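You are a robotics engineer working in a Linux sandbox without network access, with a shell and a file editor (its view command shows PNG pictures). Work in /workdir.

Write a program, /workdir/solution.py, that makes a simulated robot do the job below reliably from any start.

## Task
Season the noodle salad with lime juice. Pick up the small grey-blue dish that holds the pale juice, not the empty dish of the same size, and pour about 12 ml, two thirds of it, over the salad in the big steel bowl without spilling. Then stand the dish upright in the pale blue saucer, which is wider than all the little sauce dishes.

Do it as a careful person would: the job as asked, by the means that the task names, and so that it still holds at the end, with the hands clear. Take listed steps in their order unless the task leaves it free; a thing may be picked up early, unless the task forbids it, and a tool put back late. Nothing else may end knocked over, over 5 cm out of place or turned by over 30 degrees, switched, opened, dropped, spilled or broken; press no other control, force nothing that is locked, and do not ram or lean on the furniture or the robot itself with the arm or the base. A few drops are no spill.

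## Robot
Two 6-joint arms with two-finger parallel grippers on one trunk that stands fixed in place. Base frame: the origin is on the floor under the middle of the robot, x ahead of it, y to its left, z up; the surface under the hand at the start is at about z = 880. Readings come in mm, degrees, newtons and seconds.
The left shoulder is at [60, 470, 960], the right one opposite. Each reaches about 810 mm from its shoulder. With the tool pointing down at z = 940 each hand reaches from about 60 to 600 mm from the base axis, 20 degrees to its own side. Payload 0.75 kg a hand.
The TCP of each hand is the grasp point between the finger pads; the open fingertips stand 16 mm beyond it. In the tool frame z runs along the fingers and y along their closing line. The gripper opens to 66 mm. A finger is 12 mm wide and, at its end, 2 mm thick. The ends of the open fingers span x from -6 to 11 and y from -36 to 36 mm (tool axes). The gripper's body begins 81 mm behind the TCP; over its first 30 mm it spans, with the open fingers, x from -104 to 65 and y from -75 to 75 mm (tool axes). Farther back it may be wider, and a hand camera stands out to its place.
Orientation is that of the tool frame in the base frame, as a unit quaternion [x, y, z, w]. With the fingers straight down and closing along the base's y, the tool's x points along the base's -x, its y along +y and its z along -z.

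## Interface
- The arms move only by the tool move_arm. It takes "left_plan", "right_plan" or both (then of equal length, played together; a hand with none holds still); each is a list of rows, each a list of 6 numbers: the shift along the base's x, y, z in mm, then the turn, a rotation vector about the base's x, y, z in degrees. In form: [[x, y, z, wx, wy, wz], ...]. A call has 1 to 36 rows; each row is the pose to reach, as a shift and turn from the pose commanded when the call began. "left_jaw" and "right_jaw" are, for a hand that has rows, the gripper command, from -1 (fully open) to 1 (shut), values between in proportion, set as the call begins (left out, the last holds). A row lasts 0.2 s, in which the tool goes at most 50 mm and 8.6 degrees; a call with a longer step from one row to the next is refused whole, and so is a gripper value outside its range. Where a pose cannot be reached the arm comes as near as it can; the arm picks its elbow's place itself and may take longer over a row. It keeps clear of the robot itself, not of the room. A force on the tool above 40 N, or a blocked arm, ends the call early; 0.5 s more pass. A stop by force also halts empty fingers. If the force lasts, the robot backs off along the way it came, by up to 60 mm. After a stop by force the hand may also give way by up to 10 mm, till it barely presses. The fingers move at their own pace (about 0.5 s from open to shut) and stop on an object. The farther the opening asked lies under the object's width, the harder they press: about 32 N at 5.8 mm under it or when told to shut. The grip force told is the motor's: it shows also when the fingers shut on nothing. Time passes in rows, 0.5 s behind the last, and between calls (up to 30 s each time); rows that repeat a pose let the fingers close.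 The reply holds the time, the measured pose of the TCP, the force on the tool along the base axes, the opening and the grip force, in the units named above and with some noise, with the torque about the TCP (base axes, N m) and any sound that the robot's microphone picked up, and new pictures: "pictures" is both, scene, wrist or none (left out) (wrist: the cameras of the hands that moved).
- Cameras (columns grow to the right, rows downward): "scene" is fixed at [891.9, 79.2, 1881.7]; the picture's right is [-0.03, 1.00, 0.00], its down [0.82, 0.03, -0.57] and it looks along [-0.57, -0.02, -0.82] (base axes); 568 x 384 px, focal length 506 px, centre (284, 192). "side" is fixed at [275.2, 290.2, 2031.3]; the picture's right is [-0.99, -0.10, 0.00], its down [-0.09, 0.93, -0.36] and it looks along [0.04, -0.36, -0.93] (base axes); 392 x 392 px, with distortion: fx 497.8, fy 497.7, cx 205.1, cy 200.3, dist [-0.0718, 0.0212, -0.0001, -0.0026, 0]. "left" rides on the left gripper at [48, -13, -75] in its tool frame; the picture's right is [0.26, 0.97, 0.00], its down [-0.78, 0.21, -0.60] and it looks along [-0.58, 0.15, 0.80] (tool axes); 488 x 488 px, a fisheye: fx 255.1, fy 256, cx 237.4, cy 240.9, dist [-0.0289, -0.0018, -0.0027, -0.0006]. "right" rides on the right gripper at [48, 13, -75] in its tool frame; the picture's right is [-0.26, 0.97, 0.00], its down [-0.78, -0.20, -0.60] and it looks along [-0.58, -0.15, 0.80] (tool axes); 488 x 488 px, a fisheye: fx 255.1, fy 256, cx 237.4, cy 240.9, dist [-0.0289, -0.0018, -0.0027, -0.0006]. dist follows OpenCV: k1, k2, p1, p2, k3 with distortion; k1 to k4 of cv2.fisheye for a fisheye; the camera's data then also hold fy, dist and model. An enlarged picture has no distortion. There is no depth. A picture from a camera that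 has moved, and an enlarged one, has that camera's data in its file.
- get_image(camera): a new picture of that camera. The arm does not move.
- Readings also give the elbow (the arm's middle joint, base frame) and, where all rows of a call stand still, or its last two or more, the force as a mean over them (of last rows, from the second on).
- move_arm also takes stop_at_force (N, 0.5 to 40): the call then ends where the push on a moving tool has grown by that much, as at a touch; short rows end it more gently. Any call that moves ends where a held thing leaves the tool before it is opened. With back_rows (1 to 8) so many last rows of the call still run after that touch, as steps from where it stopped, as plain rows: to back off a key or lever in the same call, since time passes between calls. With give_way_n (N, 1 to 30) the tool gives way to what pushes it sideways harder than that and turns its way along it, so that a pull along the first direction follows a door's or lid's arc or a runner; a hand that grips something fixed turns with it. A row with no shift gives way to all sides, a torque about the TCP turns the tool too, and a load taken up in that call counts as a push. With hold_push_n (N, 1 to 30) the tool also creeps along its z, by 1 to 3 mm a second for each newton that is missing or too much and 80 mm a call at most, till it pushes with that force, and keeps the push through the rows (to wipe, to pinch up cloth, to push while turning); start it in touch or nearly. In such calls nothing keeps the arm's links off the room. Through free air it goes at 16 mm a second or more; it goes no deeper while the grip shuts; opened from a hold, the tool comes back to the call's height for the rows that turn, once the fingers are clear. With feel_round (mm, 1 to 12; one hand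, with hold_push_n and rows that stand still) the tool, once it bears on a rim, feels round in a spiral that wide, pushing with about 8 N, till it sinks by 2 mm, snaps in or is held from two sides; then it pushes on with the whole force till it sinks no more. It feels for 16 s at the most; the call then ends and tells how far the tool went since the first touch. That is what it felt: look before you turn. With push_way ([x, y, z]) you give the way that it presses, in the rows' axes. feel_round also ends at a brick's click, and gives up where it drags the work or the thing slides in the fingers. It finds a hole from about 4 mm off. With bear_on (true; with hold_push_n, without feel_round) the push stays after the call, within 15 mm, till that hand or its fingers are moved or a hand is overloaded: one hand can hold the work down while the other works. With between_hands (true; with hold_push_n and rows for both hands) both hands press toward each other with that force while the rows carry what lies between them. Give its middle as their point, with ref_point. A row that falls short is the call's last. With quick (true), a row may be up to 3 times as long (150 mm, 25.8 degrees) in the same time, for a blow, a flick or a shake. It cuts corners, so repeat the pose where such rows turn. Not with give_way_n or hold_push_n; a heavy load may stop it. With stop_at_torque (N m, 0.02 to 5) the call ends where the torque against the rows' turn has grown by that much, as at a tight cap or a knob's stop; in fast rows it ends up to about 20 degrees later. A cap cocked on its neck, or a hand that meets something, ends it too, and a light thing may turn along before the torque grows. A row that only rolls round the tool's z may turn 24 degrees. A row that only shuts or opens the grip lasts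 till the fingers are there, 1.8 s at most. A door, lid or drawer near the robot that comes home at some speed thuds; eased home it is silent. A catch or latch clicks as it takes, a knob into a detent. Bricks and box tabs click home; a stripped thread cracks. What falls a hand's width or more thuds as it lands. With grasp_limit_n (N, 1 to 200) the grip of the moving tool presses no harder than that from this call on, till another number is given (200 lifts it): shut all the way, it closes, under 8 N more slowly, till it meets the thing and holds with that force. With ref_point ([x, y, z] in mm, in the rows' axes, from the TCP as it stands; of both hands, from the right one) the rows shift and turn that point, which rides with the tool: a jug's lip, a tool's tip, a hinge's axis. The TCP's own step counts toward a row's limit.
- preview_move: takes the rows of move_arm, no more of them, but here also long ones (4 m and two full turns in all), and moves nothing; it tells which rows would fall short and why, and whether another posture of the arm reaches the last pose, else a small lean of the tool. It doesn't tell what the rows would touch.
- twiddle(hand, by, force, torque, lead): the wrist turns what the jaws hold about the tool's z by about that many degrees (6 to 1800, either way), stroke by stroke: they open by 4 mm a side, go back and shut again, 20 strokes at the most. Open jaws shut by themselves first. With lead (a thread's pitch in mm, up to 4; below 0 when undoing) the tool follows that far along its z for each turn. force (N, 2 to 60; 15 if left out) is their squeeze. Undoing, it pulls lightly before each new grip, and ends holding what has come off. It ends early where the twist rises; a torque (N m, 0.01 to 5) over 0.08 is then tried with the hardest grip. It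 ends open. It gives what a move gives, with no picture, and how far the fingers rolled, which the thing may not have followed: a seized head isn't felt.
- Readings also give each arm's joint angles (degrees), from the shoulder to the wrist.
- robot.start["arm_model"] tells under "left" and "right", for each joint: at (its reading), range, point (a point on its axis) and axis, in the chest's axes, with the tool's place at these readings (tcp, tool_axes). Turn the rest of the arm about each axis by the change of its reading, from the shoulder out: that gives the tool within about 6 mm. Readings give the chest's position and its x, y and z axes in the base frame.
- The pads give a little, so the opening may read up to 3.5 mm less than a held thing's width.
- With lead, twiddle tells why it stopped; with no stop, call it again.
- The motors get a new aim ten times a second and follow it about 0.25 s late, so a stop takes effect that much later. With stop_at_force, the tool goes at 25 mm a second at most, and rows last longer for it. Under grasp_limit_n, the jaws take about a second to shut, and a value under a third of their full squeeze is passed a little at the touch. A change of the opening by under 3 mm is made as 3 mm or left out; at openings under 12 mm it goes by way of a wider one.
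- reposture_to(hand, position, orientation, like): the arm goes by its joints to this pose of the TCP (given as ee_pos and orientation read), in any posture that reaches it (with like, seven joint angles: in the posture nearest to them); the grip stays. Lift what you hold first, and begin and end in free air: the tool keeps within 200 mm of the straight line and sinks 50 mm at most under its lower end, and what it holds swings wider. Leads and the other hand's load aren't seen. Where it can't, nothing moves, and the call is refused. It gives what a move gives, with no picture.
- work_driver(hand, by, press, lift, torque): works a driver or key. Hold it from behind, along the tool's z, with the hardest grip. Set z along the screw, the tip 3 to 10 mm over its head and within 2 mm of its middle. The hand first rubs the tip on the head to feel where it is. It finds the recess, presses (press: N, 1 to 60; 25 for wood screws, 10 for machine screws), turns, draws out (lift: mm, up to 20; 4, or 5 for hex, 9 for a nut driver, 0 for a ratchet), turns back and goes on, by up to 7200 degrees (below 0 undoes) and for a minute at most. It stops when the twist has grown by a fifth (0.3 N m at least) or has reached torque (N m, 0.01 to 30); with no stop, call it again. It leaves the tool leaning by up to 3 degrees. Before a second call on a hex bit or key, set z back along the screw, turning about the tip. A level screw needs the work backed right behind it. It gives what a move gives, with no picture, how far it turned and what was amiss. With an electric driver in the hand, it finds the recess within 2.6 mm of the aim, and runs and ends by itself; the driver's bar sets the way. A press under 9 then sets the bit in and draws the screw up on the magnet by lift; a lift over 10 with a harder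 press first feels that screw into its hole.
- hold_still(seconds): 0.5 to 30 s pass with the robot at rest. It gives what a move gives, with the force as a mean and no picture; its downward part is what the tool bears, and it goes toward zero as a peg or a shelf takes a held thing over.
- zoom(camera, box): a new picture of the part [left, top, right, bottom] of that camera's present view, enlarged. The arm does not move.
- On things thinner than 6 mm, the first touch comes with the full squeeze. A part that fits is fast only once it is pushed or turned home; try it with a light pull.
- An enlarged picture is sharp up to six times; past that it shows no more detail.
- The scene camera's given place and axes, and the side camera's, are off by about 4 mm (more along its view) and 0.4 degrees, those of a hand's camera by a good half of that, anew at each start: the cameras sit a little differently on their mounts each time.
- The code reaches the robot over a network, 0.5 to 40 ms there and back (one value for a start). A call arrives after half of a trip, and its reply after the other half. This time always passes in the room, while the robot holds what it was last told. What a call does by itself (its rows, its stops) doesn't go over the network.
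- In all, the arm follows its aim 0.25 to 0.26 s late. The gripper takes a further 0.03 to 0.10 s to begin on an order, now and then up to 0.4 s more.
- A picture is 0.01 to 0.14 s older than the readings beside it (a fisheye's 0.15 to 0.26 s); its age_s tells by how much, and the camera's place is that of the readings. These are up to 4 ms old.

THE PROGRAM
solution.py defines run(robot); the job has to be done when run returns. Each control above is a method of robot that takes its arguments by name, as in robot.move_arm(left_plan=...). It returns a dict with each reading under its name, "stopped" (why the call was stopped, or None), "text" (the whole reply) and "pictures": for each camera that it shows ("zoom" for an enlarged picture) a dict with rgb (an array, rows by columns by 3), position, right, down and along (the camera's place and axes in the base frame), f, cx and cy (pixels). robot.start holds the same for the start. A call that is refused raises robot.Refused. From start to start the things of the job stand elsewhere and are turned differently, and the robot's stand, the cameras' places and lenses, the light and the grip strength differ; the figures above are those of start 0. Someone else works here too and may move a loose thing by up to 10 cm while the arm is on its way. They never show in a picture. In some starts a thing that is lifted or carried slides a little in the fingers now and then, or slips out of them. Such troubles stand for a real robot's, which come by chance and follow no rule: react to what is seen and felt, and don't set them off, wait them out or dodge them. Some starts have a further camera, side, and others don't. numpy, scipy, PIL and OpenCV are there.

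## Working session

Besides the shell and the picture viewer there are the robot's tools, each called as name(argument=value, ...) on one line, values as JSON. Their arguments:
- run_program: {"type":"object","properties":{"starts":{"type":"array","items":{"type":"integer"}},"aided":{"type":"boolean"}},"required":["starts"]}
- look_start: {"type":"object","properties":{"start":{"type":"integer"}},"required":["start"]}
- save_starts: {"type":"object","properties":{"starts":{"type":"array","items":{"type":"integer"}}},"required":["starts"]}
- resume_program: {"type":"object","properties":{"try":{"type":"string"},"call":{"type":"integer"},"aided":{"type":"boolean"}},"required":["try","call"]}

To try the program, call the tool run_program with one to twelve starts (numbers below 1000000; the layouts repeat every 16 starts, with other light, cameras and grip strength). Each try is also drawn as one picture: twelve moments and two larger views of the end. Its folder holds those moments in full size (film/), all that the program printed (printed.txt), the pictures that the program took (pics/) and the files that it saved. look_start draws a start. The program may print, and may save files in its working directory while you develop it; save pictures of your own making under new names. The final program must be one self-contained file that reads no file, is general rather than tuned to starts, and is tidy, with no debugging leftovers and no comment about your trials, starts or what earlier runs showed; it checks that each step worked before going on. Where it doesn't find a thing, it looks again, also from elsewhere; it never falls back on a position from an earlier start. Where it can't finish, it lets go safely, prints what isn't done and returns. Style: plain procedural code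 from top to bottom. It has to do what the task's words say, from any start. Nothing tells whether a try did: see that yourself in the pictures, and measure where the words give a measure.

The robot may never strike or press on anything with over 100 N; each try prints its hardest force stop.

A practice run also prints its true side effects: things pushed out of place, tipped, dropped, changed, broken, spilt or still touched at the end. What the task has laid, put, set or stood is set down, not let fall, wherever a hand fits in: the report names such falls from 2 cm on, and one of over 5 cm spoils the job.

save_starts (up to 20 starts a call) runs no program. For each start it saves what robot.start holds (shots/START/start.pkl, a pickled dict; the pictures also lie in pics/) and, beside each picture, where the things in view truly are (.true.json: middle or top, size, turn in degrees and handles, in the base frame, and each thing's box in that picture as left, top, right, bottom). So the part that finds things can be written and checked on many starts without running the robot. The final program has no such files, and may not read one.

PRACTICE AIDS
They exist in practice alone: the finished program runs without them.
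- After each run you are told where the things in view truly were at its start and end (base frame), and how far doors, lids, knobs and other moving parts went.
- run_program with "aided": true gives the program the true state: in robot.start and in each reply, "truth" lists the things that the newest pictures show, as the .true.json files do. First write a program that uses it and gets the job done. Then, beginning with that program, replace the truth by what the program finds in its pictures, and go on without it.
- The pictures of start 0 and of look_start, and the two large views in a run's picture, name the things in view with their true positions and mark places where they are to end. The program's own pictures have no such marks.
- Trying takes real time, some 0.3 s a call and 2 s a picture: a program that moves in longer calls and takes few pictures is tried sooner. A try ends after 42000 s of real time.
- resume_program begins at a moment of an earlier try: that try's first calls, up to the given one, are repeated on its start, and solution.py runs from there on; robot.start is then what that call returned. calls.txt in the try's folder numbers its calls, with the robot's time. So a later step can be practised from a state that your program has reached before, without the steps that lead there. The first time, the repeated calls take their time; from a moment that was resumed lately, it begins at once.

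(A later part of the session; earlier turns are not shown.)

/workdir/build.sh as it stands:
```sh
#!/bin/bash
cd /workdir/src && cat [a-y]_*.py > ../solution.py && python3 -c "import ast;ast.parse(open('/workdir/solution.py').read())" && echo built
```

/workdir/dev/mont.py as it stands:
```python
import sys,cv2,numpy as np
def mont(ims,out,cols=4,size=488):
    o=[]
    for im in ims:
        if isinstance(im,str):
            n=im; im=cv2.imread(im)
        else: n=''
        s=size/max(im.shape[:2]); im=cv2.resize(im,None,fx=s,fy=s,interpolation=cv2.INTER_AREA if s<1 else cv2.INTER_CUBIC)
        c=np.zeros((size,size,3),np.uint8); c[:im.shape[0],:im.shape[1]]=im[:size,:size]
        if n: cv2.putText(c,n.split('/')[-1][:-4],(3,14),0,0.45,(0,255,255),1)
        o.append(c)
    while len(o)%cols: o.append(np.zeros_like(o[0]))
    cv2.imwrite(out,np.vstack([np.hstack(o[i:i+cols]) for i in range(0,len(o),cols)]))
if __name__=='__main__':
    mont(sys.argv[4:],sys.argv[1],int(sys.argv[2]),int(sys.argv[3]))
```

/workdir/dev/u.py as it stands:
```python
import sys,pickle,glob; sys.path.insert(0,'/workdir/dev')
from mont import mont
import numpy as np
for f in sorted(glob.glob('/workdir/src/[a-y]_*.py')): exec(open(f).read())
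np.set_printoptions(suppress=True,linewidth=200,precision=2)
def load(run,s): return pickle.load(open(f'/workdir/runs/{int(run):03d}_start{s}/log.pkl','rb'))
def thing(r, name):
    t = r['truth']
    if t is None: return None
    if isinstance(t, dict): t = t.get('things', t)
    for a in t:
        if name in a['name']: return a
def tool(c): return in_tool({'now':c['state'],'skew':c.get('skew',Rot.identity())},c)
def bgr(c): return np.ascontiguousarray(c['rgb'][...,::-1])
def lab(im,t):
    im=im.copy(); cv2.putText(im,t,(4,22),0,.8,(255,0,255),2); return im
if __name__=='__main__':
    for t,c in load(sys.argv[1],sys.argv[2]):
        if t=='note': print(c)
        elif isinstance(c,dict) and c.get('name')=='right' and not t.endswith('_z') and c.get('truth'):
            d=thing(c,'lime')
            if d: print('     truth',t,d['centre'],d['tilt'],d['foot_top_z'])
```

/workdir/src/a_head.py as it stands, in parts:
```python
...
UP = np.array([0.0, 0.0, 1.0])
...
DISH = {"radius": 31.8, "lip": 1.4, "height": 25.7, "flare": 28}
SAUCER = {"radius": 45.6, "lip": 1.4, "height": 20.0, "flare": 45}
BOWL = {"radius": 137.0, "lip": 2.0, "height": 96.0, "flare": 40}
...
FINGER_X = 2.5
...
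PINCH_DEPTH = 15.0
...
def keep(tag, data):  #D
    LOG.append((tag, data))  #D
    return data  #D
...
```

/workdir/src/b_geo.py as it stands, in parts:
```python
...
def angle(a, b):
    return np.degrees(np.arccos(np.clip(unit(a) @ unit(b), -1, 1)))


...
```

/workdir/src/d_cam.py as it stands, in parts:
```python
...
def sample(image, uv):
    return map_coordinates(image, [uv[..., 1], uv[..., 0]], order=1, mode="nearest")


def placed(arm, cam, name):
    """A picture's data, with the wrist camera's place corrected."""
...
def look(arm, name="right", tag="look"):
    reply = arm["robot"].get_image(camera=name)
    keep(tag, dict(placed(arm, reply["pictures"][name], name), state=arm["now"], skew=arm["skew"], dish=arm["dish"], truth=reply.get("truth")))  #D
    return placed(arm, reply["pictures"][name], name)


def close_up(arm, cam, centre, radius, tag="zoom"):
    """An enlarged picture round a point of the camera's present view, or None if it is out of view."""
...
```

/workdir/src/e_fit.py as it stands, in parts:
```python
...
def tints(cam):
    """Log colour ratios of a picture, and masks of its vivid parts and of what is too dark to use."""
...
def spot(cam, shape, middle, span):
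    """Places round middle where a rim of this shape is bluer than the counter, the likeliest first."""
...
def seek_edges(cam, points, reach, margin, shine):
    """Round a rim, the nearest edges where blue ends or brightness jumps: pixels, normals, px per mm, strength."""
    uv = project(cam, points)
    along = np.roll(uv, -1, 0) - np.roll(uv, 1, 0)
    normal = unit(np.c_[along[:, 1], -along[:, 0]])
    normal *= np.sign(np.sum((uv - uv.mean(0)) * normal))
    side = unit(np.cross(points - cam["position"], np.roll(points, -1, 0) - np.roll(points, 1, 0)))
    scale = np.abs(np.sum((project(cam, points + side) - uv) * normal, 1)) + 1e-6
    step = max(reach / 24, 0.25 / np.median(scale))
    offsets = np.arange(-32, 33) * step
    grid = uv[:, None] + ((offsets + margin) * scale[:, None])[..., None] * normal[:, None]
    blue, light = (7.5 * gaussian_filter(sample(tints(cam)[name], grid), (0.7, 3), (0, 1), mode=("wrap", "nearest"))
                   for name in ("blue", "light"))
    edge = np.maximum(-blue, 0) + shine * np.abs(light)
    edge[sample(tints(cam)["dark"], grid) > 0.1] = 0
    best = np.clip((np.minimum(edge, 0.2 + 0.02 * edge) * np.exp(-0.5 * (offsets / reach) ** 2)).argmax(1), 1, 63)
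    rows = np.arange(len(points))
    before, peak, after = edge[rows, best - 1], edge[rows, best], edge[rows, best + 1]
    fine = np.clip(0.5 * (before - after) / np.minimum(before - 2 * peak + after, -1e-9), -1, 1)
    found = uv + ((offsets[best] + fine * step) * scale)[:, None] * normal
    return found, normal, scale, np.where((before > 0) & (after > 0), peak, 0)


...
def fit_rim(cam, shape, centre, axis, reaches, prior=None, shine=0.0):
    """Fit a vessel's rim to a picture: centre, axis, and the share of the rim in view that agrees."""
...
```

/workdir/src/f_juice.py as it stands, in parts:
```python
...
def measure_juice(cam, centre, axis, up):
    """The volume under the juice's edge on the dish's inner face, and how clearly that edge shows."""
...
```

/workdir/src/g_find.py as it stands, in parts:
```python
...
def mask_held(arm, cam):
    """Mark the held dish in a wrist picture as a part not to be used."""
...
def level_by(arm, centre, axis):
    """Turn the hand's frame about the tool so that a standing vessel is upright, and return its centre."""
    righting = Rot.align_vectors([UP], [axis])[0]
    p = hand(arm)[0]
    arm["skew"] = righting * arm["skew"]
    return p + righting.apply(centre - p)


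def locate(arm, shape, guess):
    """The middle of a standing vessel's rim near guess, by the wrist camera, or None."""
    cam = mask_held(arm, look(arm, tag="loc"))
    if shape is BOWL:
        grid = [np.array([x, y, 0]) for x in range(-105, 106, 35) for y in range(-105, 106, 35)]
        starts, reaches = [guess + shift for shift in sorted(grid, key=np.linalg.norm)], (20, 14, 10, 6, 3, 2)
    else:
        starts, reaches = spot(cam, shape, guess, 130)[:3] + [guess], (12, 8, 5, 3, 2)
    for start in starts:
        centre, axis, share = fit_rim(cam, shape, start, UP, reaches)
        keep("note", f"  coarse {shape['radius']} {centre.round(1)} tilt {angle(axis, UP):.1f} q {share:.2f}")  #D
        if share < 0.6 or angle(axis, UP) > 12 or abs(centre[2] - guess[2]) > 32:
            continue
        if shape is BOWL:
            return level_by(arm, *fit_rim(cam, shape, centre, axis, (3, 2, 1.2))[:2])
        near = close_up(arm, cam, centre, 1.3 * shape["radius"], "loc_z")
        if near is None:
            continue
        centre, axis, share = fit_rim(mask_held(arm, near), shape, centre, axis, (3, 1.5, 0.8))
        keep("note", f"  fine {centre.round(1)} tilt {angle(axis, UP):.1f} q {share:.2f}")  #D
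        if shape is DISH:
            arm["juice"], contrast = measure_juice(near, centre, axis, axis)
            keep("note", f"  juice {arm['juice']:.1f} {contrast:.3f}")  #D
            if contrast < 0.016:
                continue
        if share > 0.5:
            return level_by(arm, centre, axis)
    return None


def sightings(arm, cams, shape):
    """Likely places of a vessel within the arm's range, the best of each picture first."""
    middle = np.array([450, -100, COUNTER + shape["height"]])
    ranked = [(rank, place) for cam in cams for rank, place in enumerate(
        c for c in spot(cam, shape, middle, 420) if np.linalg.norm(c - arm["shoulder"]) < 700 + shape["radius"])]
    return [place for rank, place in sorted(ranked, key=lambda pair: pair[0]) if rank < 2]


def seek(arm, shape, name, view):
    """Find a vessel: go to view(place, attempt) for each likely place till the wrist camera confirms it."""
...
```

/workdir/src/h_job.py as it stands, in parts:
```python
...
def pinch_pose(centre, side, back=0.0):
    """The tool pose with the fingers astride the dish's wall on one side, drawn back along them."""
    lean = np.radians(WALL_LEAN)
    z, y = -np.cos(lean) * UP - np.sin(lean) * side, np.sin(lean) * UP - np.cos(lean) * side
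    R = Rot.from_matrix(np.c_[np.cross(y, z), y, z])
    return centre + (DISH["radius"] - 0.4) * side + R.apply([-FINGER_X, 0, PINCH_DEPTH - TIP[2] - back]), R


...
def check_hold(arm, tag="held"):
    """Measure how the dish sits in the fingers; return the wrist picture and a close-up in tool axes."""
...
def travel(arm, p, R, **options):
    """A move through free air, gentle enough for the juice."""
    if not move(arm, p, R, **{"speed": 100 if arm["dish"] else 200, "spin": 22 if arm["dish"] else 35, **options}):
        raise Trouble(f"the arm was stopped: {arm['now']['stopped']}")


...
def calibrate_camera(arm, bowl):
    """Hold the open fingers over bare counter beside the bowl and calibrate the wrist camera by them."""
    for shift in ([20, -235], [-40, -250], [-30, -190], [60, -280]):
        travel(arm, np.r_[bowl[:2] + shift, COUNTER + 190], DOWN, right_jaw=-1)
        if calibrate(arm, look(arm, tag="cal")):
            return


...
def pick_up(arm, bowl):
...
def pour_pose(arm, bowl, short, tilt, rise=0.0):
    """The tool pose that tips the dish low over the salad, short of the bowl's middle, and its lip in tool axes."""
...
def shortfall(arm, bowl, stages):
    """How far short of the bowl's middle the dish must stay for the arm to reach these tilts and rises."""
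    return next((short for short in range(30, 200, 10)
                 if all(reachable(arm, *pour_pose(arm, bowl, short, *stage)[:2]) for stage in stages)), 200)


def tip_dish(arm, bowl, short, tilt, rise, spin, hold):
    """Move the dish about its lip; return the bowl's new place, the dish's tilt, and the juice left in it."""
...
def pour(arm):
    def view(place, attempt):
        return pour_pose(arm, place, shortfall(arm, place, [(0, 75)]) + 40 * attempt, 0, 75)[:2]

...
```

View /workdir/dev/m.png

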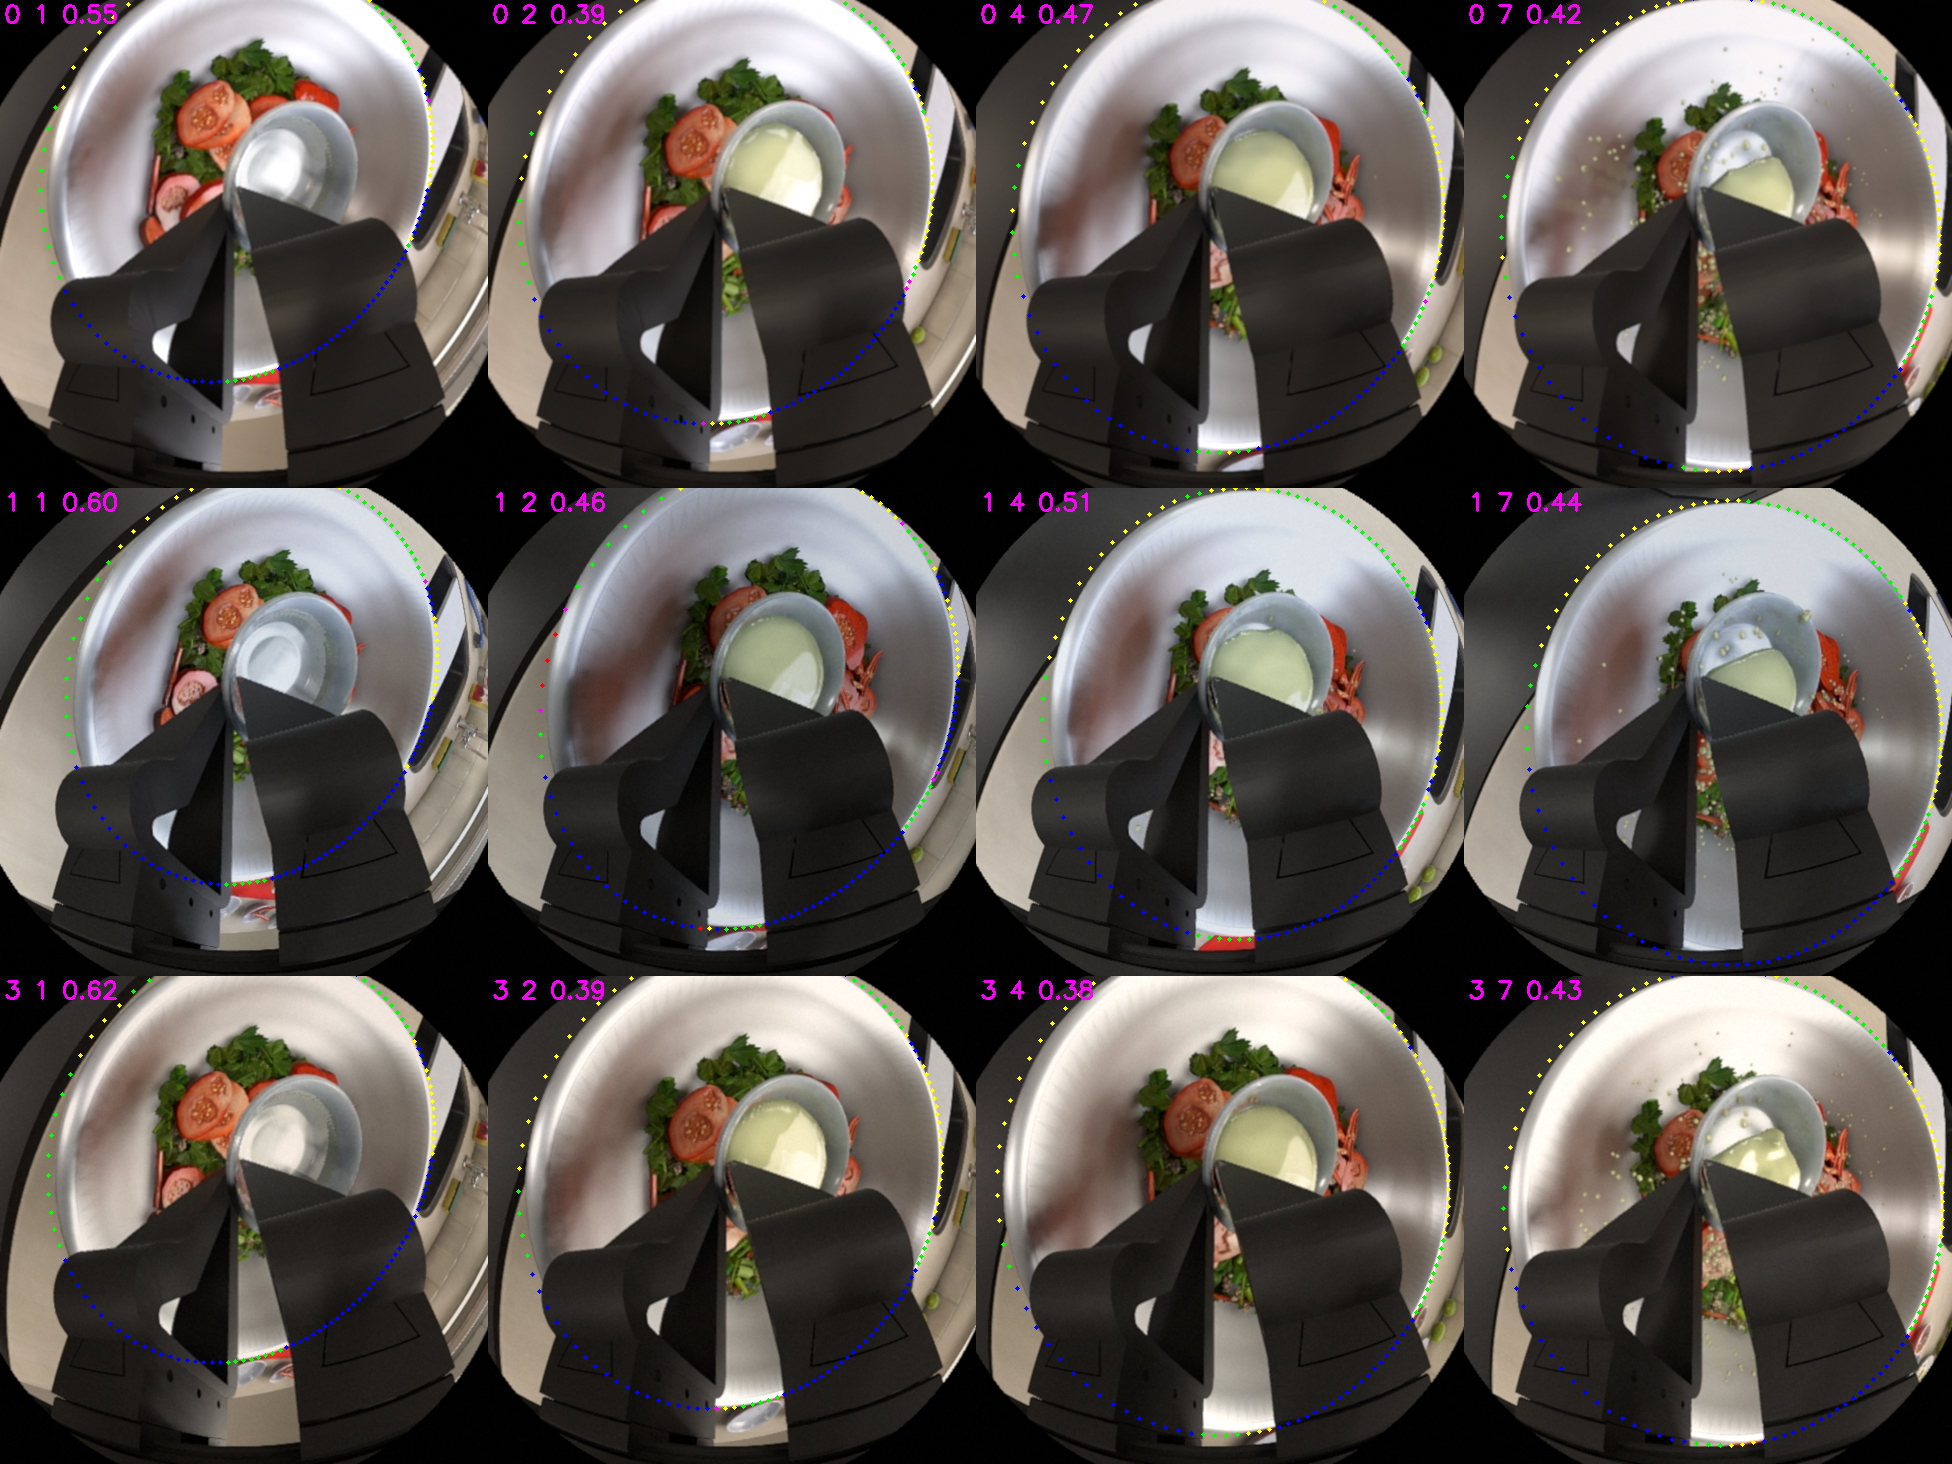

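```bash
cd /workdir && python3 - <<'EOF'
def sub(path, old, new):
    s=open(path).read(); assert old in s, (path, old); open(path,'w').write(s.replace(old,new))
sub('src/e_fit.py','''    blue, light = (7.5 * gaussian_filter(sample(tints(cam)[name], grid), (0.7, 3), (0, 1), mode=("wrap", "nearest"))
                   for name in ("blue", "light"))
    edge = np.maximum(-blue, 0) + shine * np.abs(light)
''','''    blue, green, light = (7.5 * gaussian_filter(sample(tints(cam)[name], grid), (0.7, 3), (0, 1), mode=("wrap", "nearest"))
                          for name in ("blue", "green", "light"))
    edge = np.maximum(-blue, 0) + shine * (LF * np.maximum(-light, 0) + LR * np.maximum(light, 0) + GF * np.maximum(-green, 0))
''')
EOF
cd dev && cat > x10.py <<'EOF'
from u import *
import u as U, re
def A(c): return {'now':c['state'],'skew':c['skew'],'dish':c['dish']}
LL={s:load(10,s) for s in (0,1,3)}
for U.LF,U.LR,U.GF in ((1,1,0),(1,0,0),(1,0,3),(1,0,6),(1,.5,4),(1,1,4),(.5,0,6)):
  print(U.LF,U.LR,U.GF)
  for s,L in LL.items():
    S=[np.array(re.findall(r'-?[\d.]+',c)[:3],float) for t,c in L if t=='note' and c.startswith('  fine')][-1]; out=[]; zs=[];qs=[]
    for t,c in L:
        if t in('free_z','end_z'):
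            C2,n2,q2=fit_rim(c,SAUCER,S,UP,(8,5,3,1.5,.8))
            C,n,q=fit_rim(c,DISH,C2+9.7*n2,n2,(5,3,1.5,.8),shine=.4)
            out.append(f'{(C-C2).round(1)} {angle(n,n2):.1f} q{q:.2f} {np.round(measure_juice(c,C,n,n),2).tolist()}')
        if t in('tip_z','lift1_z','lift2_z','presaucer_z'):
            C,n,q=max([fit_rim(tool(c),DISH,c['dish'][0]+[0,0,k],c['dish'][1],(5,3,1.5,.8),pinch_prior,.4) for k in (0,6)],key=lambda f:f[2]); zs.append(C[2]); qs.append(q)
    print('  ',s,*out,'| hand sd %.2f q %.2f/%.2f last %.1f'%(np.std(zs[:-1]),np.mean(qs),min(qs),zs[-1]))
EOF
python3 x10.py
```

```text
1 1 0
   0 [ 2.9 -3.6  5.4] 9.1 q0.70 [4.25, 0.02] [-0.9 -3.8  8.4] 0.8 q0.76 [9.18, 0.03] | hand sd 0.37 q 0.80/0.71 last 23.9
   1 [-2.8 -3.1  8.9] 0.4 q0.75 [8.82, 0.04] [-2.8 -3.   8.4] 0.3 q0.75 [8.46, 0.04] | hand sd 0.30 q 0.76/0.55 last 17.9
   3 [-2.5 -2.  10.5] 12.9 q0.56 [1.41, 0.02] [-2.6 -2.1  5.3] 3.5 q0.78 [10.83, 0.03] | hand sd 0.27 q 0.81/0.67 last 13.5
1 0 0
   0 [ 1.9 -3.4  6. ] 2.2 q0.82 [9.9, 0.03] [-0.9 -3.8  8.4] 0.8 q0.76 [9.18, 0.03] | hand sd 0.39 q 0.77/0.60 last 25.0
   1 [-2.8 -3.1  8.9] 0.4 q0.75 [8.82, 0.04] [-2.8 -3.   8.4] 0.3 q0.75 [8.46, 0.04] | hand sd 0.52 q 0.74/0.53 last 17.9
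   3 [-2.3 -2.2  6.6] 2.1 q0.90 [10.83, 0.04] [-2.6 -2.1  5.2] 3.5 q0.77 [10.83, 0.03] | hand sd 0.18 q 0.79/0.65 last 14.4
1 0 3
   0 [ 1.6 -3.4  5.9] 2.5 q0.74 [9.9, 0.03] [-1.1 -3.7  9. ] 0.3 q0.72 [9.18, 0.03] | hand sd 0.40 q 0.78/0.59 last 24.8
   1 [-3.  -3.1  9.2] 0.3 q0.74 [8.82, 0.04] [-3.  -3.1  8.9] 0.1 q0.75 [8.46, 0.04] | hand sd 0.52 q 0.74/0.53 last 17.9
   3 [-2.6 -2.1  6.6] 2.5 q0.84 [10.46, 0.04] [-5.  -2.7  8.8] 0.3 q0.68 [10.46, 0.04] | hand sd 0.18 q 0.79/0.65 last 14.2
1 0 6
   0 [ 1.6 -3.3  6. ] 2.5 q0.73 [9.9, 0.03] [-1.3 -3.7  9.4] 0.1 q0.76 [9.18, 0.03] | hand sd 0.40 q 0.78/0.66 last 24.3
   1 [-3.1 -3.1  9.5] 0.1 q0.74 [9.0, 0.04] [-3.1 -3.1  9.1] 0.1 q0.77 [8.46, 0.04] | hand sd 0.53 q 0.73/0.52 last 18.3
   3 [-2.7 -2.1  6.7] 2.7 q0.84 [10.46, 0.04] [-5.  -2.7  8.9] 0.4 q0.68 [10.46, 0.04] | hand sd 0.18 q 0.78/0.65 last 13.0
1 0.5 4
   0 [ 1.7 -3.3  5.9] 2.5 q0.75 [9.9, 0.03] [-1.2 -3.7  9.2] 0.1 q0.73 [9.18, 0.03] | hand sd 0.44 q 0.80/0.71 last 24.2
   1 [-3.  -3.1  9.3] 0.2 q0.76 [9.0, 0.04] [-3.  -3.1  9. ] 0.0 q0.76 [8.46, 0.04] | hand sd 0.31 q 0.75/0.55 last 17.4
   3 [-2.6 -2.1  6.6] 2.5 q0.84 [10.46, 0.04] [-4.9 -2.7  8.7] 0.4 q0.68 [10.46, 0.04] | hand sd 0.22 q 0.81/0.67 last 13.2
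1 1 4
   0 [ 1.6 -3.4  5.9] 2.5 q0.76 [9.9, 0.03] [-1.2 -3.7  9.2] 0.1 q0.73 [9.18, 0.03] | hand sd 0.37 q 0.81/0.72 last 24.2
   1 [-3.  -3.1  9.3] 0.2 q0.76 [9.0, 0.04] [-3.  -3.1  9. ] 0.0 q0.76 [8.46, 0.04] | hand sd 0.31 q 0.74/0.53 last 17.3
   3 [-3.9 -1.4 13.3] 10.4 q0.52 [1.69, 0.02] [-4.9 -2.7  8.7] 0.3 q0.68 [10.46, 0.04] | hand sd 0.27 q 0.81/0.67 last 13.4
0.5 0 6
   0 [ 1.7 -3.3  6.1] 2.5 q0.80 [9.9, 0.03] [-1.4 -3.7  9.7] 0.3 q0.74 [9.18, 0.03] | hand sd 0.38 q 0.78/0.68 last 24.4
   1 [-3.2 -3.1  9.6] 0.1 q0.72 [9.0, 0.04] [-3.2 -3.1  9.3] 0.2 q0.75 [8.46, 0.04] | hand sd 0.31 q 0.73/0.51 last 17.9
   3 [-2.7 -2.   7. ] 2.8 q0.90 [10.46, 0.04] [ 0.3 -1.4  4.1] 8.6 q0.67 [11.39, 0.04] | hand sd 0.19 q 0.80/0.65 last 13.1
```

```bash
cd /workdir/dev && python3 - <<'EOF'
from u import *
L=load(10,0)
c=[c for t,c in L if t=='tip'][-2]
print(thing(c,'lime')); print(thing(c,'steel')); print(type(c['truth']), c['truth'].keys() if isinstance(c['truth'],dict) else '')
print(c['state']['text'][:900])
EOF
```

```text
{'name': 'grey-blue dish of lime juice', 'centre': [310.0, 20.0, 965.0], 'size': [66.0, 66.0, 27.0], 'yaw': 112.0, 'tilt': 29, 'foot_top_z': [930.0, 999.0]}
{'name': 'big steel salad bowl', 'centre': [360.0, 20.0, 929.0], 'size': [278.0, 278.0, 98.0], 'yaw': -90.0, 'tilt': 0, 'foot_top_z': [880.0, 978.0]}
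<class 'list'> 
time_s: 73.0
left_ee_pos: [300.5, 469.8, 1157.7]
left_orientation: [-0.002, 1.0, 0.0, -0.006]
left_ft_force: [-0.8, 0.4, -0.1]
left_mean force: [-0.03, -0.1, 0.09]
left_torque: [-0.02, 0.03, 0.02]
left_grip_width: 66.0
left_grip_force: 0.0
left_joint angles: [0.0, -19.1, 0.0, 90.8, 0.0, 109.1, 0.1]
left_elbow: [18.1, 469.8, 1263.1]
right_ee_pos: [296.6, -9.6, 966.1]
right_orientation: [0.308, 0.909, 0.243, -0.14]
right_ft_force: [-9.7, -10.7, -2.2]
right_mean force: [-10.34, -12.43, -3.04]
right_torque: [0.12, -0.27, -0.13]
right_grip_width: 3.1
right_grip_force: 11.3
right_joint angles: [54.0, 18.7, 0.0, 89.0, 29.8, 52.8, 77.2]
right_elbow: [150.0, -346.9, 1224.9]
right joints allow a turn about the tool's z of: [90.0, -250.0]
chest position: [0.1, -0.0, 959.8]
chest axes: [[1.0, 0.0, 0.0], [0.0, 1.0, 0.0], [0.0, 0.0, 1.0]]
heard: thud
```

```bash
cd /workdir && python3 - <<'EOF'
def sub(path, old, new):
    s=open(path).read(); assert old in s, (path, old); open(path,'w').write(s.replace(old,new))
sub('src/e_fit.py','shine * (LF * np.maximum(-light, 0) + LR * np.maximum(light, 0) + GF * np.maximum(-green, 0))','shine * (np.maximum(-light, 0.5 * light) + 4 * np.maximum(-green, 0))')
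sub('src/h_job.py','R.apply([-FINGER_X, 0, PINCH_DEPTH','R.apply([-FINGER_X, 1.5, PINCH_DEPTH')
s=open('src/g_find.py').read()
old=s[s.index('def locate'):s.index('def sightings')]
new='''def plausible(fit, guess, least):
    centre, axis, share = fit
    keep("note", f"  coarse {centre.round(1)} tilt {angle(axis, UP):.1f} q {share:.2f}")  #D
    return share > least and angle(axis, UP) < 12 and abs(centre[2] - guess[2]) < 32


def locate_bowl(arm, guess):
    """The middle of the bowl's rim near guess, by the wrist camera, or None."""
    cam, fits = mask_held(arm, look(arm, tag="loc")), []
    for shift in sorted(([x, y, 0] for x in range(-105, 106, 35) for y in range(-105, 106, 35)), key=np.linalg.norm):
        fit = fit_rim(cam, BOWL, guess + shift, UP, (20, 14, 10, 6, 3, 2))
        fits += [fit] if plausible(fit, guess, 0.5) else []
        if fits and fits[-1][2] > 0.65:
            break
    return level_by(arm, *max(fits, key=lambda fit: fit[2])[:2]) if fits else None


def locate(arm, shape, guess):
    """The middle of a standing vessel's rim near guess, by the wrist camera, or None. A dish must hold juice."""
    if shape is BOWL:
        return locate_bowl(arm, guess)
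    cam = mask_held(arm, look(arm, tag="loc"))
    for start in spot(cam, shape, guess, 130)[:3] + [guess]:
        fit = fit_rim(cam, shape, start, UP, (12, 8, 5, 3, 2))
        near = close_up(arm, cam, fit[0], 1.3 * shape["radius"], "loc_z") if plausible(fit, guess, 0.6) else None
        if near is None:
            continue
        centre, axis, share = fit_rim(mask_held(arm, near), shape, *fit[:2], (3, 1.5, 0.8))
        keep("note", f"  fine {centre.round(1)} tilt {angle(axis, UP):.1f} q {share:.2f}")  #D
        if shape is DISH:
            arm["juice"], contrast = measure_juice(near, centre, axis, axis)
            keep("note", f"  juice {arm['juice']:.1f} {contrast:.3f}")  #D
        if share > 0.5 and (shape is not DISH or contrast > 0.018):
            return level_by(arm, centre, axis)
    return None


'''
open('src/g_find.py','w').write(s.replace(old,new))
sub('src/h_job.py','shortfall(arm, place, [(0, 75)]) + 40 * attempt','max(shortfall(arm, place, [(0, 75)]), 70) + 35 * attempt')
EOF
cat > src/z_x3.py <<'EOF'
def job(arm):
    pictures = arm["robot"].start["pictures"]
    arm["overview"] = [placed(arm, pictures[name], name) for name in ("scene", "side") if name in pictures]
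    bowl = sightings(arm, arm["overview"], BOWL)[0]
    calibrate_camera(arm, bowl)
    dish = pick_up(arm, bowl)
    k = int(thing(arm['robot'].start, 'lime')['yaw']) % 360
    top = OPT[min(OPT, key=lambda a: abs(a - k))]
    keep('note', f'  ! top {top}')
    def view(place, attempt):
        return pour_pose(arm, place, max(shortfall(arm, place, [(0, 75)]), 70) + 35 * attempt, 0, 75)[:2]
    if top:
        bowl = seek(arm, BOWL, "salad bowl", view)
        short = shortfall(arm, bowl, [(0, 30), (13, 0), (35, 0)])
        for tilt, rise in ((0, 30), (12, 8)):
            bowl, tilt, left = tip_dish(arm, bowl, short, tilt, rise, 6, 3)
        for tilt in list(range(17, top - 1, 3)) + [top]:
            bowl, tilt, left = tip_dish(arm, bowl, short, tilt, 0, 3, 12)
        tip_dish(arm, bowl, short, 0, 30, 8, 3)
        tip_dish(arm, bowl, short, 0, 30, 8, 15)
        tip_dish(arm, bowl, short, 0, 30, 8, 15)
        travel(arm, *view(bowl, 0), speed=60)
    place = np.r_[bowl[0] - 30, bowl[1] - 290, bowl[2]]
    travel(arm, *pour_pose(arm, place, 0, 0, 75)[:2])
    check_hold(arm, 'after')
    for tilt, rise in ((10, 0), (45, 0), (85, 30)):
        p, R, lip = pour_pose(arm, place, 0, tilt, rise)
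        travel(arm, p, R, speed=40, spin=10, point=lip, hold=10)
    check_hold(arm, 'dump')
def thing(r, name):
    return [a for a in r['truth'] if name in a['name']][0]
EOF
python3 - <<'EOF'
import json
for s in (4,5,7,8,9,11,12,14):
    for t in json.load(open(f'/workdir/shots/{s}/pics/000_scene.true.json'))['things']:
        if 'lime j' in t['name']: print(s,t['yaw']%360,t['centre'])
EOF
```

```text
4 131.0 [351.0, -346.0, 893.0]
5 348.0 [335.0, -281.0, 893.0]
7 78.0 [300.0, -156.0, 893.0]
8 19.0 [394.0, -148.0, 893.0]
9 101.0 [422.0, -161.0, 893.0]
11 88.0 [482.0, -290.0, 893.0]
12 178.0 [464.0, -142.0, 893.0]
14 266.0 [405.0, -246.0, 893.0]
```

```bash
cd /workdir && ./build.sh && cat src/z_x3.py >> solution.py && echo "OPT={131:0,348:29,78:31,19:33,101:31,88:33}" >> solution.py
```

```text
built
```

run_program(starts=[4,5,7,8,9,11], aided=true)

```text
start 4: the program ran to its end; ended at 62 s after 38 calls; force stops 0; side effects: lime dish tipped; spilled 18 ml or g; lime dish is still touched; something was spilt; picture: runs/011_start4/film.png
truly, at the start (base frame, mm): grey-blue dish of lime juice middle [351.0, -346.0, 893.0], turned 131.0 degrees; big steel salad bowl middle [360.0, 20.0, 929.0], turned -90.0 degrees; saucer top [555.0, -269.0, 884.0], turned -90.0 degrees; slice of tomato middle [307.0, -58.0, 926.0], turned -90.0 degrees; crumb of minced pork middle [372.0, -62.0, 914.0], turned -87.0 degrees; slice of tomato middle [313.0, -32.0, 914.0], turned -92.0 degrees; strip of chilli middle [285.0, -26.0, 918.0], turned -78.0 degrees; pinch of chopped herbs middle [328.0, -43.0, 903.0], turned -90.0 degrees; pinch of chopped herbs middle [366.0, -46.0, 903.0], turned -90.0 degrees; slice of tomato middle [335.0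, -21.0, 917.0], turned -91.0 degrees; pinch of chopped herbs middle [304.0, -24.0, 903.0], turned -90.0 degrees; pale blue saucer middle [555.0, -269.0, 891.0], turned -90.0 degrees; pinch of chopped herbs middle [345.0, -20.0, 903.0], turned -91.0 degrees; pinch of chopped herbs middle [402.0, -38.0, 903.0], turned -90.0 degrees; strip of chilli middle [370.0, -14.0, 913.0], turned -83.0 degrees; crumb of minced pork middle [289.0, -3.0, 910.0], turned -89.0 degrees
truly, at the end (base frame, mm): grey-blue dish of lime juice middle [330.0, -240.0, 989.0], turned 42.0 degrees; big steel salad bowl middle [360.0, 20.0, 929.0], turned -90.0 degrees; saucer top [555.0, -269.0, 884.0], turned -90.0 degrees; slice of tomato middle [307.0, -58.0, 926.0], turned -90.0 degrees; pinch of chopped herbs middle [328.0, -43.0, 903.0], turned -90.0 degrees; pinch of chopped herbs middle [366.0, -46.0, 903.0], turned -90.0 degrees; slice of tomato middle [313.0, -32.0, 914.0], turned -92.0 degrees; slice of tomato middle [335.0, -21.0, 917.0], turned -91.0 degrees; pinch of chopped herbs middle [402.0, -38.0, 903.0], turned -90.0 degrees; pinch of chopped herbs middle [304.0, -24.0, 903.0], turned -90.0 degrees; pale blue saucer middle [555.0, -269.0, 891.0], turned -90.0 degrees; pinch of chopped herbs middle [345.0, -20.0, 903.0], turned -91.0 degrees; forkful of glass noodles with pork middle [379.0, -26.0, 892.0], turned -90.0 degrees; pinch of chopped herbs middle [382.0, -16.0, 903.0], turned -90.0 degrees; top drawer middle [439.0, -165.0, 764.0], slid to 0.0 (shut 0.0, open 475.0); strip of chilli middle [391.0, -6.0, 922.0], turned -90.0 degrees
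truly, parts that move: top drawer slides from 0 (shut) to 475 (open) mm: 0 at the start, 0 to 0 on the way, 0 at the end

start 5: the program ran to its end; ended at 122 s after 71 calls; force stops 0; side effects: lime dish tipped; spilled 9 ml or g; tomato slice was pushed out of place; tomato slice was pushed out of place; chilli strip was pushed out of place; chilli strip was pushed out of place; picture: runs/011_start5/film.png
truly, at the start (base frame, mm): grey-blue dish of lime juice middle [335.0, -281.0, 893.0], turned -12.0 degrees; big steel salad bowl middle [360.0, 20.0, 929.0], turned -90.0 degrees; saucer top [555.0, -269.0, 884.0], turned -90.0 degrees; slice of tomato middle [307.0, -58.0, 926.0], turned -90.0 degrees; crumb of minced pork middle [372.0, -62.0, 914.0], turned -87.0 degrees; crumb of minced pork middle [361.0, -57.0, 911.0], turned -86.0 degrees; strip of chilli middle [369.0, -59.0, 909.0], turned -73.0 degrees; crumb of minced pork middle [352.0, -54.0, 910.0], turned -90.0 degrees; slice of tomato middle [313.0, -32.0, 914.0], turned -92.0 degrees; strip of chilli middle [285.0, -26.0, 918.0], turned -78.0 degrees; pinch of chopped herbs middle [328.0, -43.0, 903.0], turned -90.0 degrees; pinch of chopped herbs middle [366.0, -46.0, 903.0], turned -90.0 degrees; crumb of minced pork middle [382.0, -43.0, 911.0], turned -90.0 degrees; slice of tomato middle [335.0, -21.0, 917.0], turned -91.0 degrees; pale blue saucer middle [555.0, -269.0, 891.0], turned -90.0 degrees; pinch of chopped herbs middle [304.0, -24.0, 903.0], turned -90.0 degrees
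truly, at the end (base frame, mm): grey-blue dish of lime juice middle [329.0, -252.0, 1011.0], turned 26.0 degrees; big steel salad bowl middle [360.0, 20.0, 929.0], turned -90.0 degrees; saucer top [555.0, -269.0, 884.0], turned -90.0 degrees; slice of tomato middle [311.0, -54.0, 920.0], turned -80.0 degrees; slice of tomato middle [360.0, -47.0, 916.0], turned 131.0 degrees; strip of chilli middle [372.0, -53.0, 910.0], turned -76.0 degrees; crumb of minced pork middle [359.0, -48.0, 910.0], turned -103.0 degrees; crumb of minced pork middle [352.0, -46.0, 910.0], turned -88.0 degrees; pinch of chopped herbs middle [328.0, -44.0, 903.0], turned -90.0 degrees; pinch of chopped herbs middle [366.0, -46.0, 903.0], turned -92.0 degrees; pale blue saucer middle [555.0, -269.0, 891.0], turned -90.0 degrees; crumb of minced pork middle [378.0, -41.0, 911.0], turned -13.0 degrees; crumb of minced pork middle [404.0, -45.0, 910.0], turned 94.0 degrees; slice of tomato middle [314.0, -26.0, 911.0], turned -100.0 degrees; strip of chilli middle [289.0, -24.0, 912.0], turned -62.0 degrees; pinch of chopped herbs middle [401.0, -40.0, 903.0], turned -92.0 degrees

start 7: the program ran to its end; ended at 124 s after 74 calls; force stops 0; side effects: lime dish tipped; spilled 8 ml or g; lime dish is still touched; something was spilt; picture: runs/011_start7/film.png
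truly, at the start (base frame, mm): grey-blue dish of lime juice middle [300.0, -156.0, 893.0], turned 78.0 degrees; big steel salad bowl middle [360.0, 70.0, 929.0], turned -90.0 degrees; saucer top [555.0, -219.0, 884.0], turned -90.0 degrees; slice of tomato middle [307.0, -8.0, 926.0], turned -90.0 degrees; crumb of minced pork middle [372.0, -12.0, 914.0], turned -87.0 degrees; crumb of minced pork middle [361.0, -7.0, 911.0], turned -86.0 degrees; crumb of minced pork middle [352.0, -4.0, 910.0], turned -90.0 degrees; strip of chilli middle [369.0, -9.0, 909.0], turned -73.0 degrees; slice of tomato middle [313.0, 18.0, 914.0], turned -92.0 degrees; strip of chilli middle [285.0, 24.0, 918.0], turned -78.0 degrees; pinch of chopped herbs middle [328.0, 7.0, 903.0], turned -90.0 degrees; crumb of minced pork middle [382.0, 7.0, 911.0], turned -90.0 degrees; pinch of chopped herbs middle [366.0, 4.0, 903.0], turned -90.0 degrees; slice of tomato middle [335.0, 29.0, 917.0], turned -91.0 degrees; pinch of chopped herbs middle [304.0, 26.0, 903.0], turned -90.0 degrees; pinch of chopped herbs middle [345.0, 30.0, 903.0], turned -91.0 degrees
truly, at the end (base frame, mm): grey-blue dish of lime juice middle [315.0, -203.0, 997.0], turned 45.0 degrees; big steel salad bowl middle [360.0, 70.0, 929.0], turned -90.0 degrees; saucer top [555.0, -219.0, 884.0], turned -90.0 degrees; slice of tomato middle [317.0, -4.0, 917.0], turned -82.0 degrees; crumb of minced pork middle [356.0, -10.0, 906.0], turned 67.0 degrees; strip of chilli middle [370.0, -6.0, 913.0], turned -139.0 degrees; crumb of minced pork middle [359.0, -6.0, 901.0], turned 75.0 degrees; crumb of minced pork middle [350.0, -3.0, 899.0], turned 68.0 degrees; strip of chilli middle [358.0, -3.0, 906.0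], turned 36.0 degrees; crumb of minced pork middle [368.0, -3.0, 900.0], turned 125.0 degrees; pinch of chopped herbs middle [332.0, 8.0, 903.0], turned -81.0 degrees; pinch of chopped herbs middle [372.0, 14.0, 912.0], turned 154.0 degrees; slice of tomato middle [311.0, 28.0, 911.0], turned -96.0 degrees; pale blue saucer middle [555.0, -219.0, 891.0], turned -90.0 degrees; strip of chilli middle [288.0, 28.0, 912.0], turned -62.0 degrees; pinch of chopped herbs middle [405.0, 6.0, 913.0], turned -110.0 degrees

start 8: the program ran to its end; ended at 132 s after 77 calls; force stops 0; side effects: lime dish tipped; spilled 8 ml or g; lime dish is still touched; something was spilt; picture: runs/011_start8/film.png
truly, at the start (base frame, mm): grey-blue dish of lime juice middle [394.0, -148.0, 893.0], turned 19.0 degrees; big steel salad bowl middle [360.0, 70.0, 929.0], turned -90.0 degrees; saucer top [555.0, -219.0, 884.0], turned -90.0 degrees; slice of tomato middle [307.0, -8.0, 926.0], turned -90.0 degrees; crumb of minced pork middle [372.0, -12.0, 914.0], turned -87.0 degrees; crumb of minced pork middle [361.0, -7.0, 911.0], turned -86.0 degrees; pale blue saucer middle [555.0, -219.0, 891.0], turned -90.0 degrees; strip of chilli middle [369.0, -9.0, 909.0], turned -73.0 degrees; crumb of minced pork middle [352.0, -4.0, 910.0], turned -90.0 degrees; slice of tomato middle [313.0, 18.0, 914.0], turned -92.0 degrees; pinch of chopped herbs middle [366.0, 4.0, 903.0], turned -90.0 degrees; pinch of chopped herbs middle [328.0, 7.0, 903.0], turned -90.0 degrees; strip of chilli middle [285.0, 24.0, 918.0], turned -78.0 degrees; slice of tomato middle [335.0, 29.0, 917.0], turned -91.0 degrees; pinch of chopped herbs middle [402.0, 12.0, 903.0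], turned -90.0 degrees; pinch of chopped herbs middle [304.0, 26.0, 903.0], turned -90.0 degrees
truly, at the end (base frame, mm): grey-blue dish of lime juice middle [307.0, -201.0, 986.0], turned 22.0 degrees; big steel salad bowl middle [360.0, 70.0, 929.0], turned -90.0 degrees; saucer top [555.0, -219.0, 884.0], turned -90.0 degrees; crumb of minced pork middle [344.0, -9.0, 910.0], turned -48.0 degrees; crumb of minced pork middle [378.0, -10.0, 910.0], turned -128.0 degrees; slice of tomato middle [323.0, 5.0, 911.0], turned -73.0 degrees; strip of chilli middle [376.0, -6.0, 909.0], turned 9.0 degrees; crumb of minced pork middle [370.0, -1.0, 910.0], turned -113.0 degrees; pinch of chopped herbs middle [328.0, 7.0, 903.0], turned -90.0 degrees; pinch of chopped herbs middle [372.0, 4.0, 903.0], turned -85.0 degrees; strip of chilli middle [294.0, 26.0, 909.0], turned -36.0 degrees; slice of tomato middle [362.0, 17.0, 911.0], turned -76.0 degrees; pinch of chopped herbs middle [303.0, 26.0, 903.0], turned -90.0 degrees; strip of chilli middle [393.0, 14.0, 909.0], turned -162.0 degrees; pinch of chopped herbs middle [348.0, 28.0, 903.0], turned -90.0 degrees; slice of tomato middle [318.0, 37.0, 911.0], turned -91.0 degrees
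truly, parts that move: top drawer slides from 0 (shut) to 475 (open) mm: 0 at the start, 0 to 0 on the way, 0 at the end

start 9: the program ran to its end; ended at 98 s after 65 calls; force stops 0; side effects: spilled 7 ml or g; lime dish was dropped, not set down; something was spilt; picture: runs/011_start9/film.png
truly, at the start (base frame, mm): grey-blue dish of lime juice middle [422.0, -161.0, 893.0], turned 101.0 degrees; big steel salad bowl middle [360.0, 120.0, 929.0], turned -90.0 degrees; saucer top [555.0, -169.0, 884.0], turned -90.0 degrees; slice of tomato middle [307.0, 42.0, 926.0], turned -90.0 degrees; strip of chilli middle [285.0, 74.0, 918.0], turned -78.0 degrees; crumb of minced pork middle [372.0, 38.0, 914.0], turned -87.0 degrees; crumb of minced pork middle [361.0, 43.0, 911.0], turned -86.0 degrees; slice of tomato middle [313.0, 68.0, 914.0], turned -92.0 degrees; crumb of minced pork middle [352.0, 46.0, 910.0], turned -90.0 degrees; strip of chilli middle [369.0, 41.0, 909.0], turned -73.0 degrees; pinch of chopped herbs middle [328.0, 57.0, 903.0], turned -90.0 degrees; slice of tomato middle [335.0, 79.0, 917.0], turned -91.0 degrees; pinch of chopped herbs middle [366.0, 54.0, 903.0], turned -90.0 degrees; pinch of chopped herbs middle [304.0, 76.0, 903.0], turned -90.0 degrees; crumb of minced pork middle [289.0, 97.0, 910.0], turned -89.0 degrees; pinch of chopped herbs middle [345.0, 80.0, 903.0], turned -91.0 degrees
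truly, at the end (base frame, mm): grey-blue dish of lime juice middle [281.0, -123.0, 893.0], turned 61.0 degrees; big steel salad bowl middle [360.0, 120.0, 929.0], turned -90.0 degrees; saucer top [555.0, -169.0, 884.0], turned -90.0 degrees; slice of tomato middle [312.0, 49.0, 917.0], turned -85.0 degrees; crumb of minced pork middle [342.0, 44.0, 910.0], turned -58.0 degrees; crumb of minced pork middle [368.0, 42.0, 911.0], turned -93.0 degrees; crumb of minced pork middle [356.0, 48.0, 910.0], turned -106.0 degrees; strip of chilli middle [366.0, 47.0, 911.0], turned -61.0 degrees; pinch of chopped herbs middle [328.0, 57.0, 903.0], turned -91.0 degrees; pinch of chopped herbs middle [368.0, 54.0, 903.0], turned -89.0 degrees; strip of chilli middle [288.0, 79.0, 912.0], turned -61.0 degrees; slice of tomato middle [311.0, 81.0, 911.0], turned -97.0 degrees; slice of tomato middle [326.0, 82.0, 918.0], turned -106.0 degrees; pinch of chopped herbs middle [304.0, 76.0, 903.0], turned -90.0 degrees; strip of chilli middle [380.0, 69.0, 909.0], turned -23.0 degrees; pinch of chopped herbs middle [346.0, 80.0, 903.0], turned -92.0 degrees
Traceback (most recent call last):
  File "solution.py", line 735, in run
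    job(arm)
    ~~~^^^^^
  File "solution.py", line 762, in job
    travel(arm, *pour_pose(arm, place, 0, 0, 75)[:2])
    ~~~~~~^^^^^^^^^^^^^^^^^^^^^^^^^^^^^^^^^^^^^^^^^^^
  File "solution.py", line 570, in travel
    raise Trouble(f"the arm was stopped: {arm['now']['stopped']}")
<run_path>.Trouble: the arm was stopped: stopped in row 15 (right hand): the held thing left the tool; the commanded pose is now the measured one

start 11: the program ran to its end; ended at 53 s after 40 calls; force stops 0; side effects: none; picture: runs/011_start11/film.png
truly, at the start (base frame, mm): grey-blue dish of lime juice middle [482.0, -290.0, 893.0], turned 88.0 degrees; big steel salad bowl middle [410.0, 20.0, 929.0], turned -90.0 degrees; saucer top [605.0, -269.0, 884.0], turned -90.0 degrees; slice of tomato middle [357.0, -58.0, 926.0], turned -90.0 degrees; crumb of minced pork middle [422.0, -62.0, 914.0], turned -87.0 degrees; strip of chilli middle [419.0, -59.0, 909.0], turned -73.0 degrees; strip of chilli middle [335.0, -26.0, 918.0], turned -78.0 degrees; slice of tomato middle [363.0, -32.0, 914.0], turned -92.0 degrees; pinch of chopped herbs middle [378.0, -43.0, 903.0], turned -90.0 degrees; slice of tomato middle [385.0, -21.0, 917.0], turned -91.0 degrees; pinch of chopped herbs middle [416.0, -46.0, 903.0], turned -90.0 degrees; pinch of chopped herbs middle [354.0, -24.0, 903.0], turned -90.0 degrees; pinch of chopped herbs middle [395.0, -20.0, 903.0], turned -91.0 degrees; strip of chilli middle [420.0, -14.0, 913.0], turned -83.0 degrees; pinch of chopped herbs middle [452.0, -38.0, 903.0], turned -90.0 degrees; strip of chilli middle [441.0, -6.0, 922.0], turned -90.0 degrees
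truly, at the end (base frame, mm): grey-blue dish of lime juice middle [367.0, 16.0, 930.0], turned 45.0 degrees; big steel salad bowl middle [410.0, 20.0, 929.0], turned -90.0 degrees; saucer top [605.0, -269.0, 884.0], turned -90.0 degrees; strip of chilli middle [335.0, -27.0, 917.0], turned -77.0 degrees; slice of tomato middle [357.0, -58.0, 926.0], turned -89.0 degrees; slice of tomato middle [363.0, -32.0, 914.0], turned -93.0 degrees; crumb of minced pork middle [339.0, -3.0, 910.0], turned -89.0 degrees; slice of tomato middle [385.0, -22.0, 917.0], turned -93.0 degrees; slice of tomato middle [333.0, 25.0, 921.0], turned -78.0 degrees; crumb of minced pork middle [332.0, 2.0, 910.0], turned -93.0 degrees; slice of tomato middle [343.0, 26.0, 916.0], turned -87.0 degrees; pinch of chopped herbs middle [354.0, -25.0, 902.0], turned -89.0 degrees; pinch of chopped herbs middle [334.0, 10.0, 917.0], turned -87.0 degrees; slice of tomato middle [365.0, 19.0, 910.0], turned -89.0 degrees; pinch of chopped herbs middle [374.0, -1.0, 902.0], turned -89.0 degrees; pinch of chopped herbs middle [378.0, -43.0, 902.0], turned -90.0 degrees
Traceback (most recent call last):
  File "solution.py", line 735, in run
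    job(arm)
    ~~~^^^^^
  File "solution.py", line 756, in job
    bowl, tilt, left = tip_dish(arm, bowl, short, tilt, 0, 3, 12)
                       ~~~~~~~~^^^^^^^^^^^^^^^^^^^^^^^^^^^^^^^^^^
  File "solution.py", line 661, in tip_dish
    travel(arm, p, R, speed=40, spin=spin, point=lip, hold=hold)
    ~~~~~~^^^^^^^^^^^^^^^^^^^^^^^^^^^^^^^^^^^^^^^^^^^^^^^^^^^^^^
  File "solution.py", line 570, in travel
    raise Trouble(f"the arm was stopped: {arm['now']['stopped']}")
<run_path>.Trouble: the arm was stopped: stopped in row 18 (right hand): the held thing left the tool; the commanded pose is now the measured one
```

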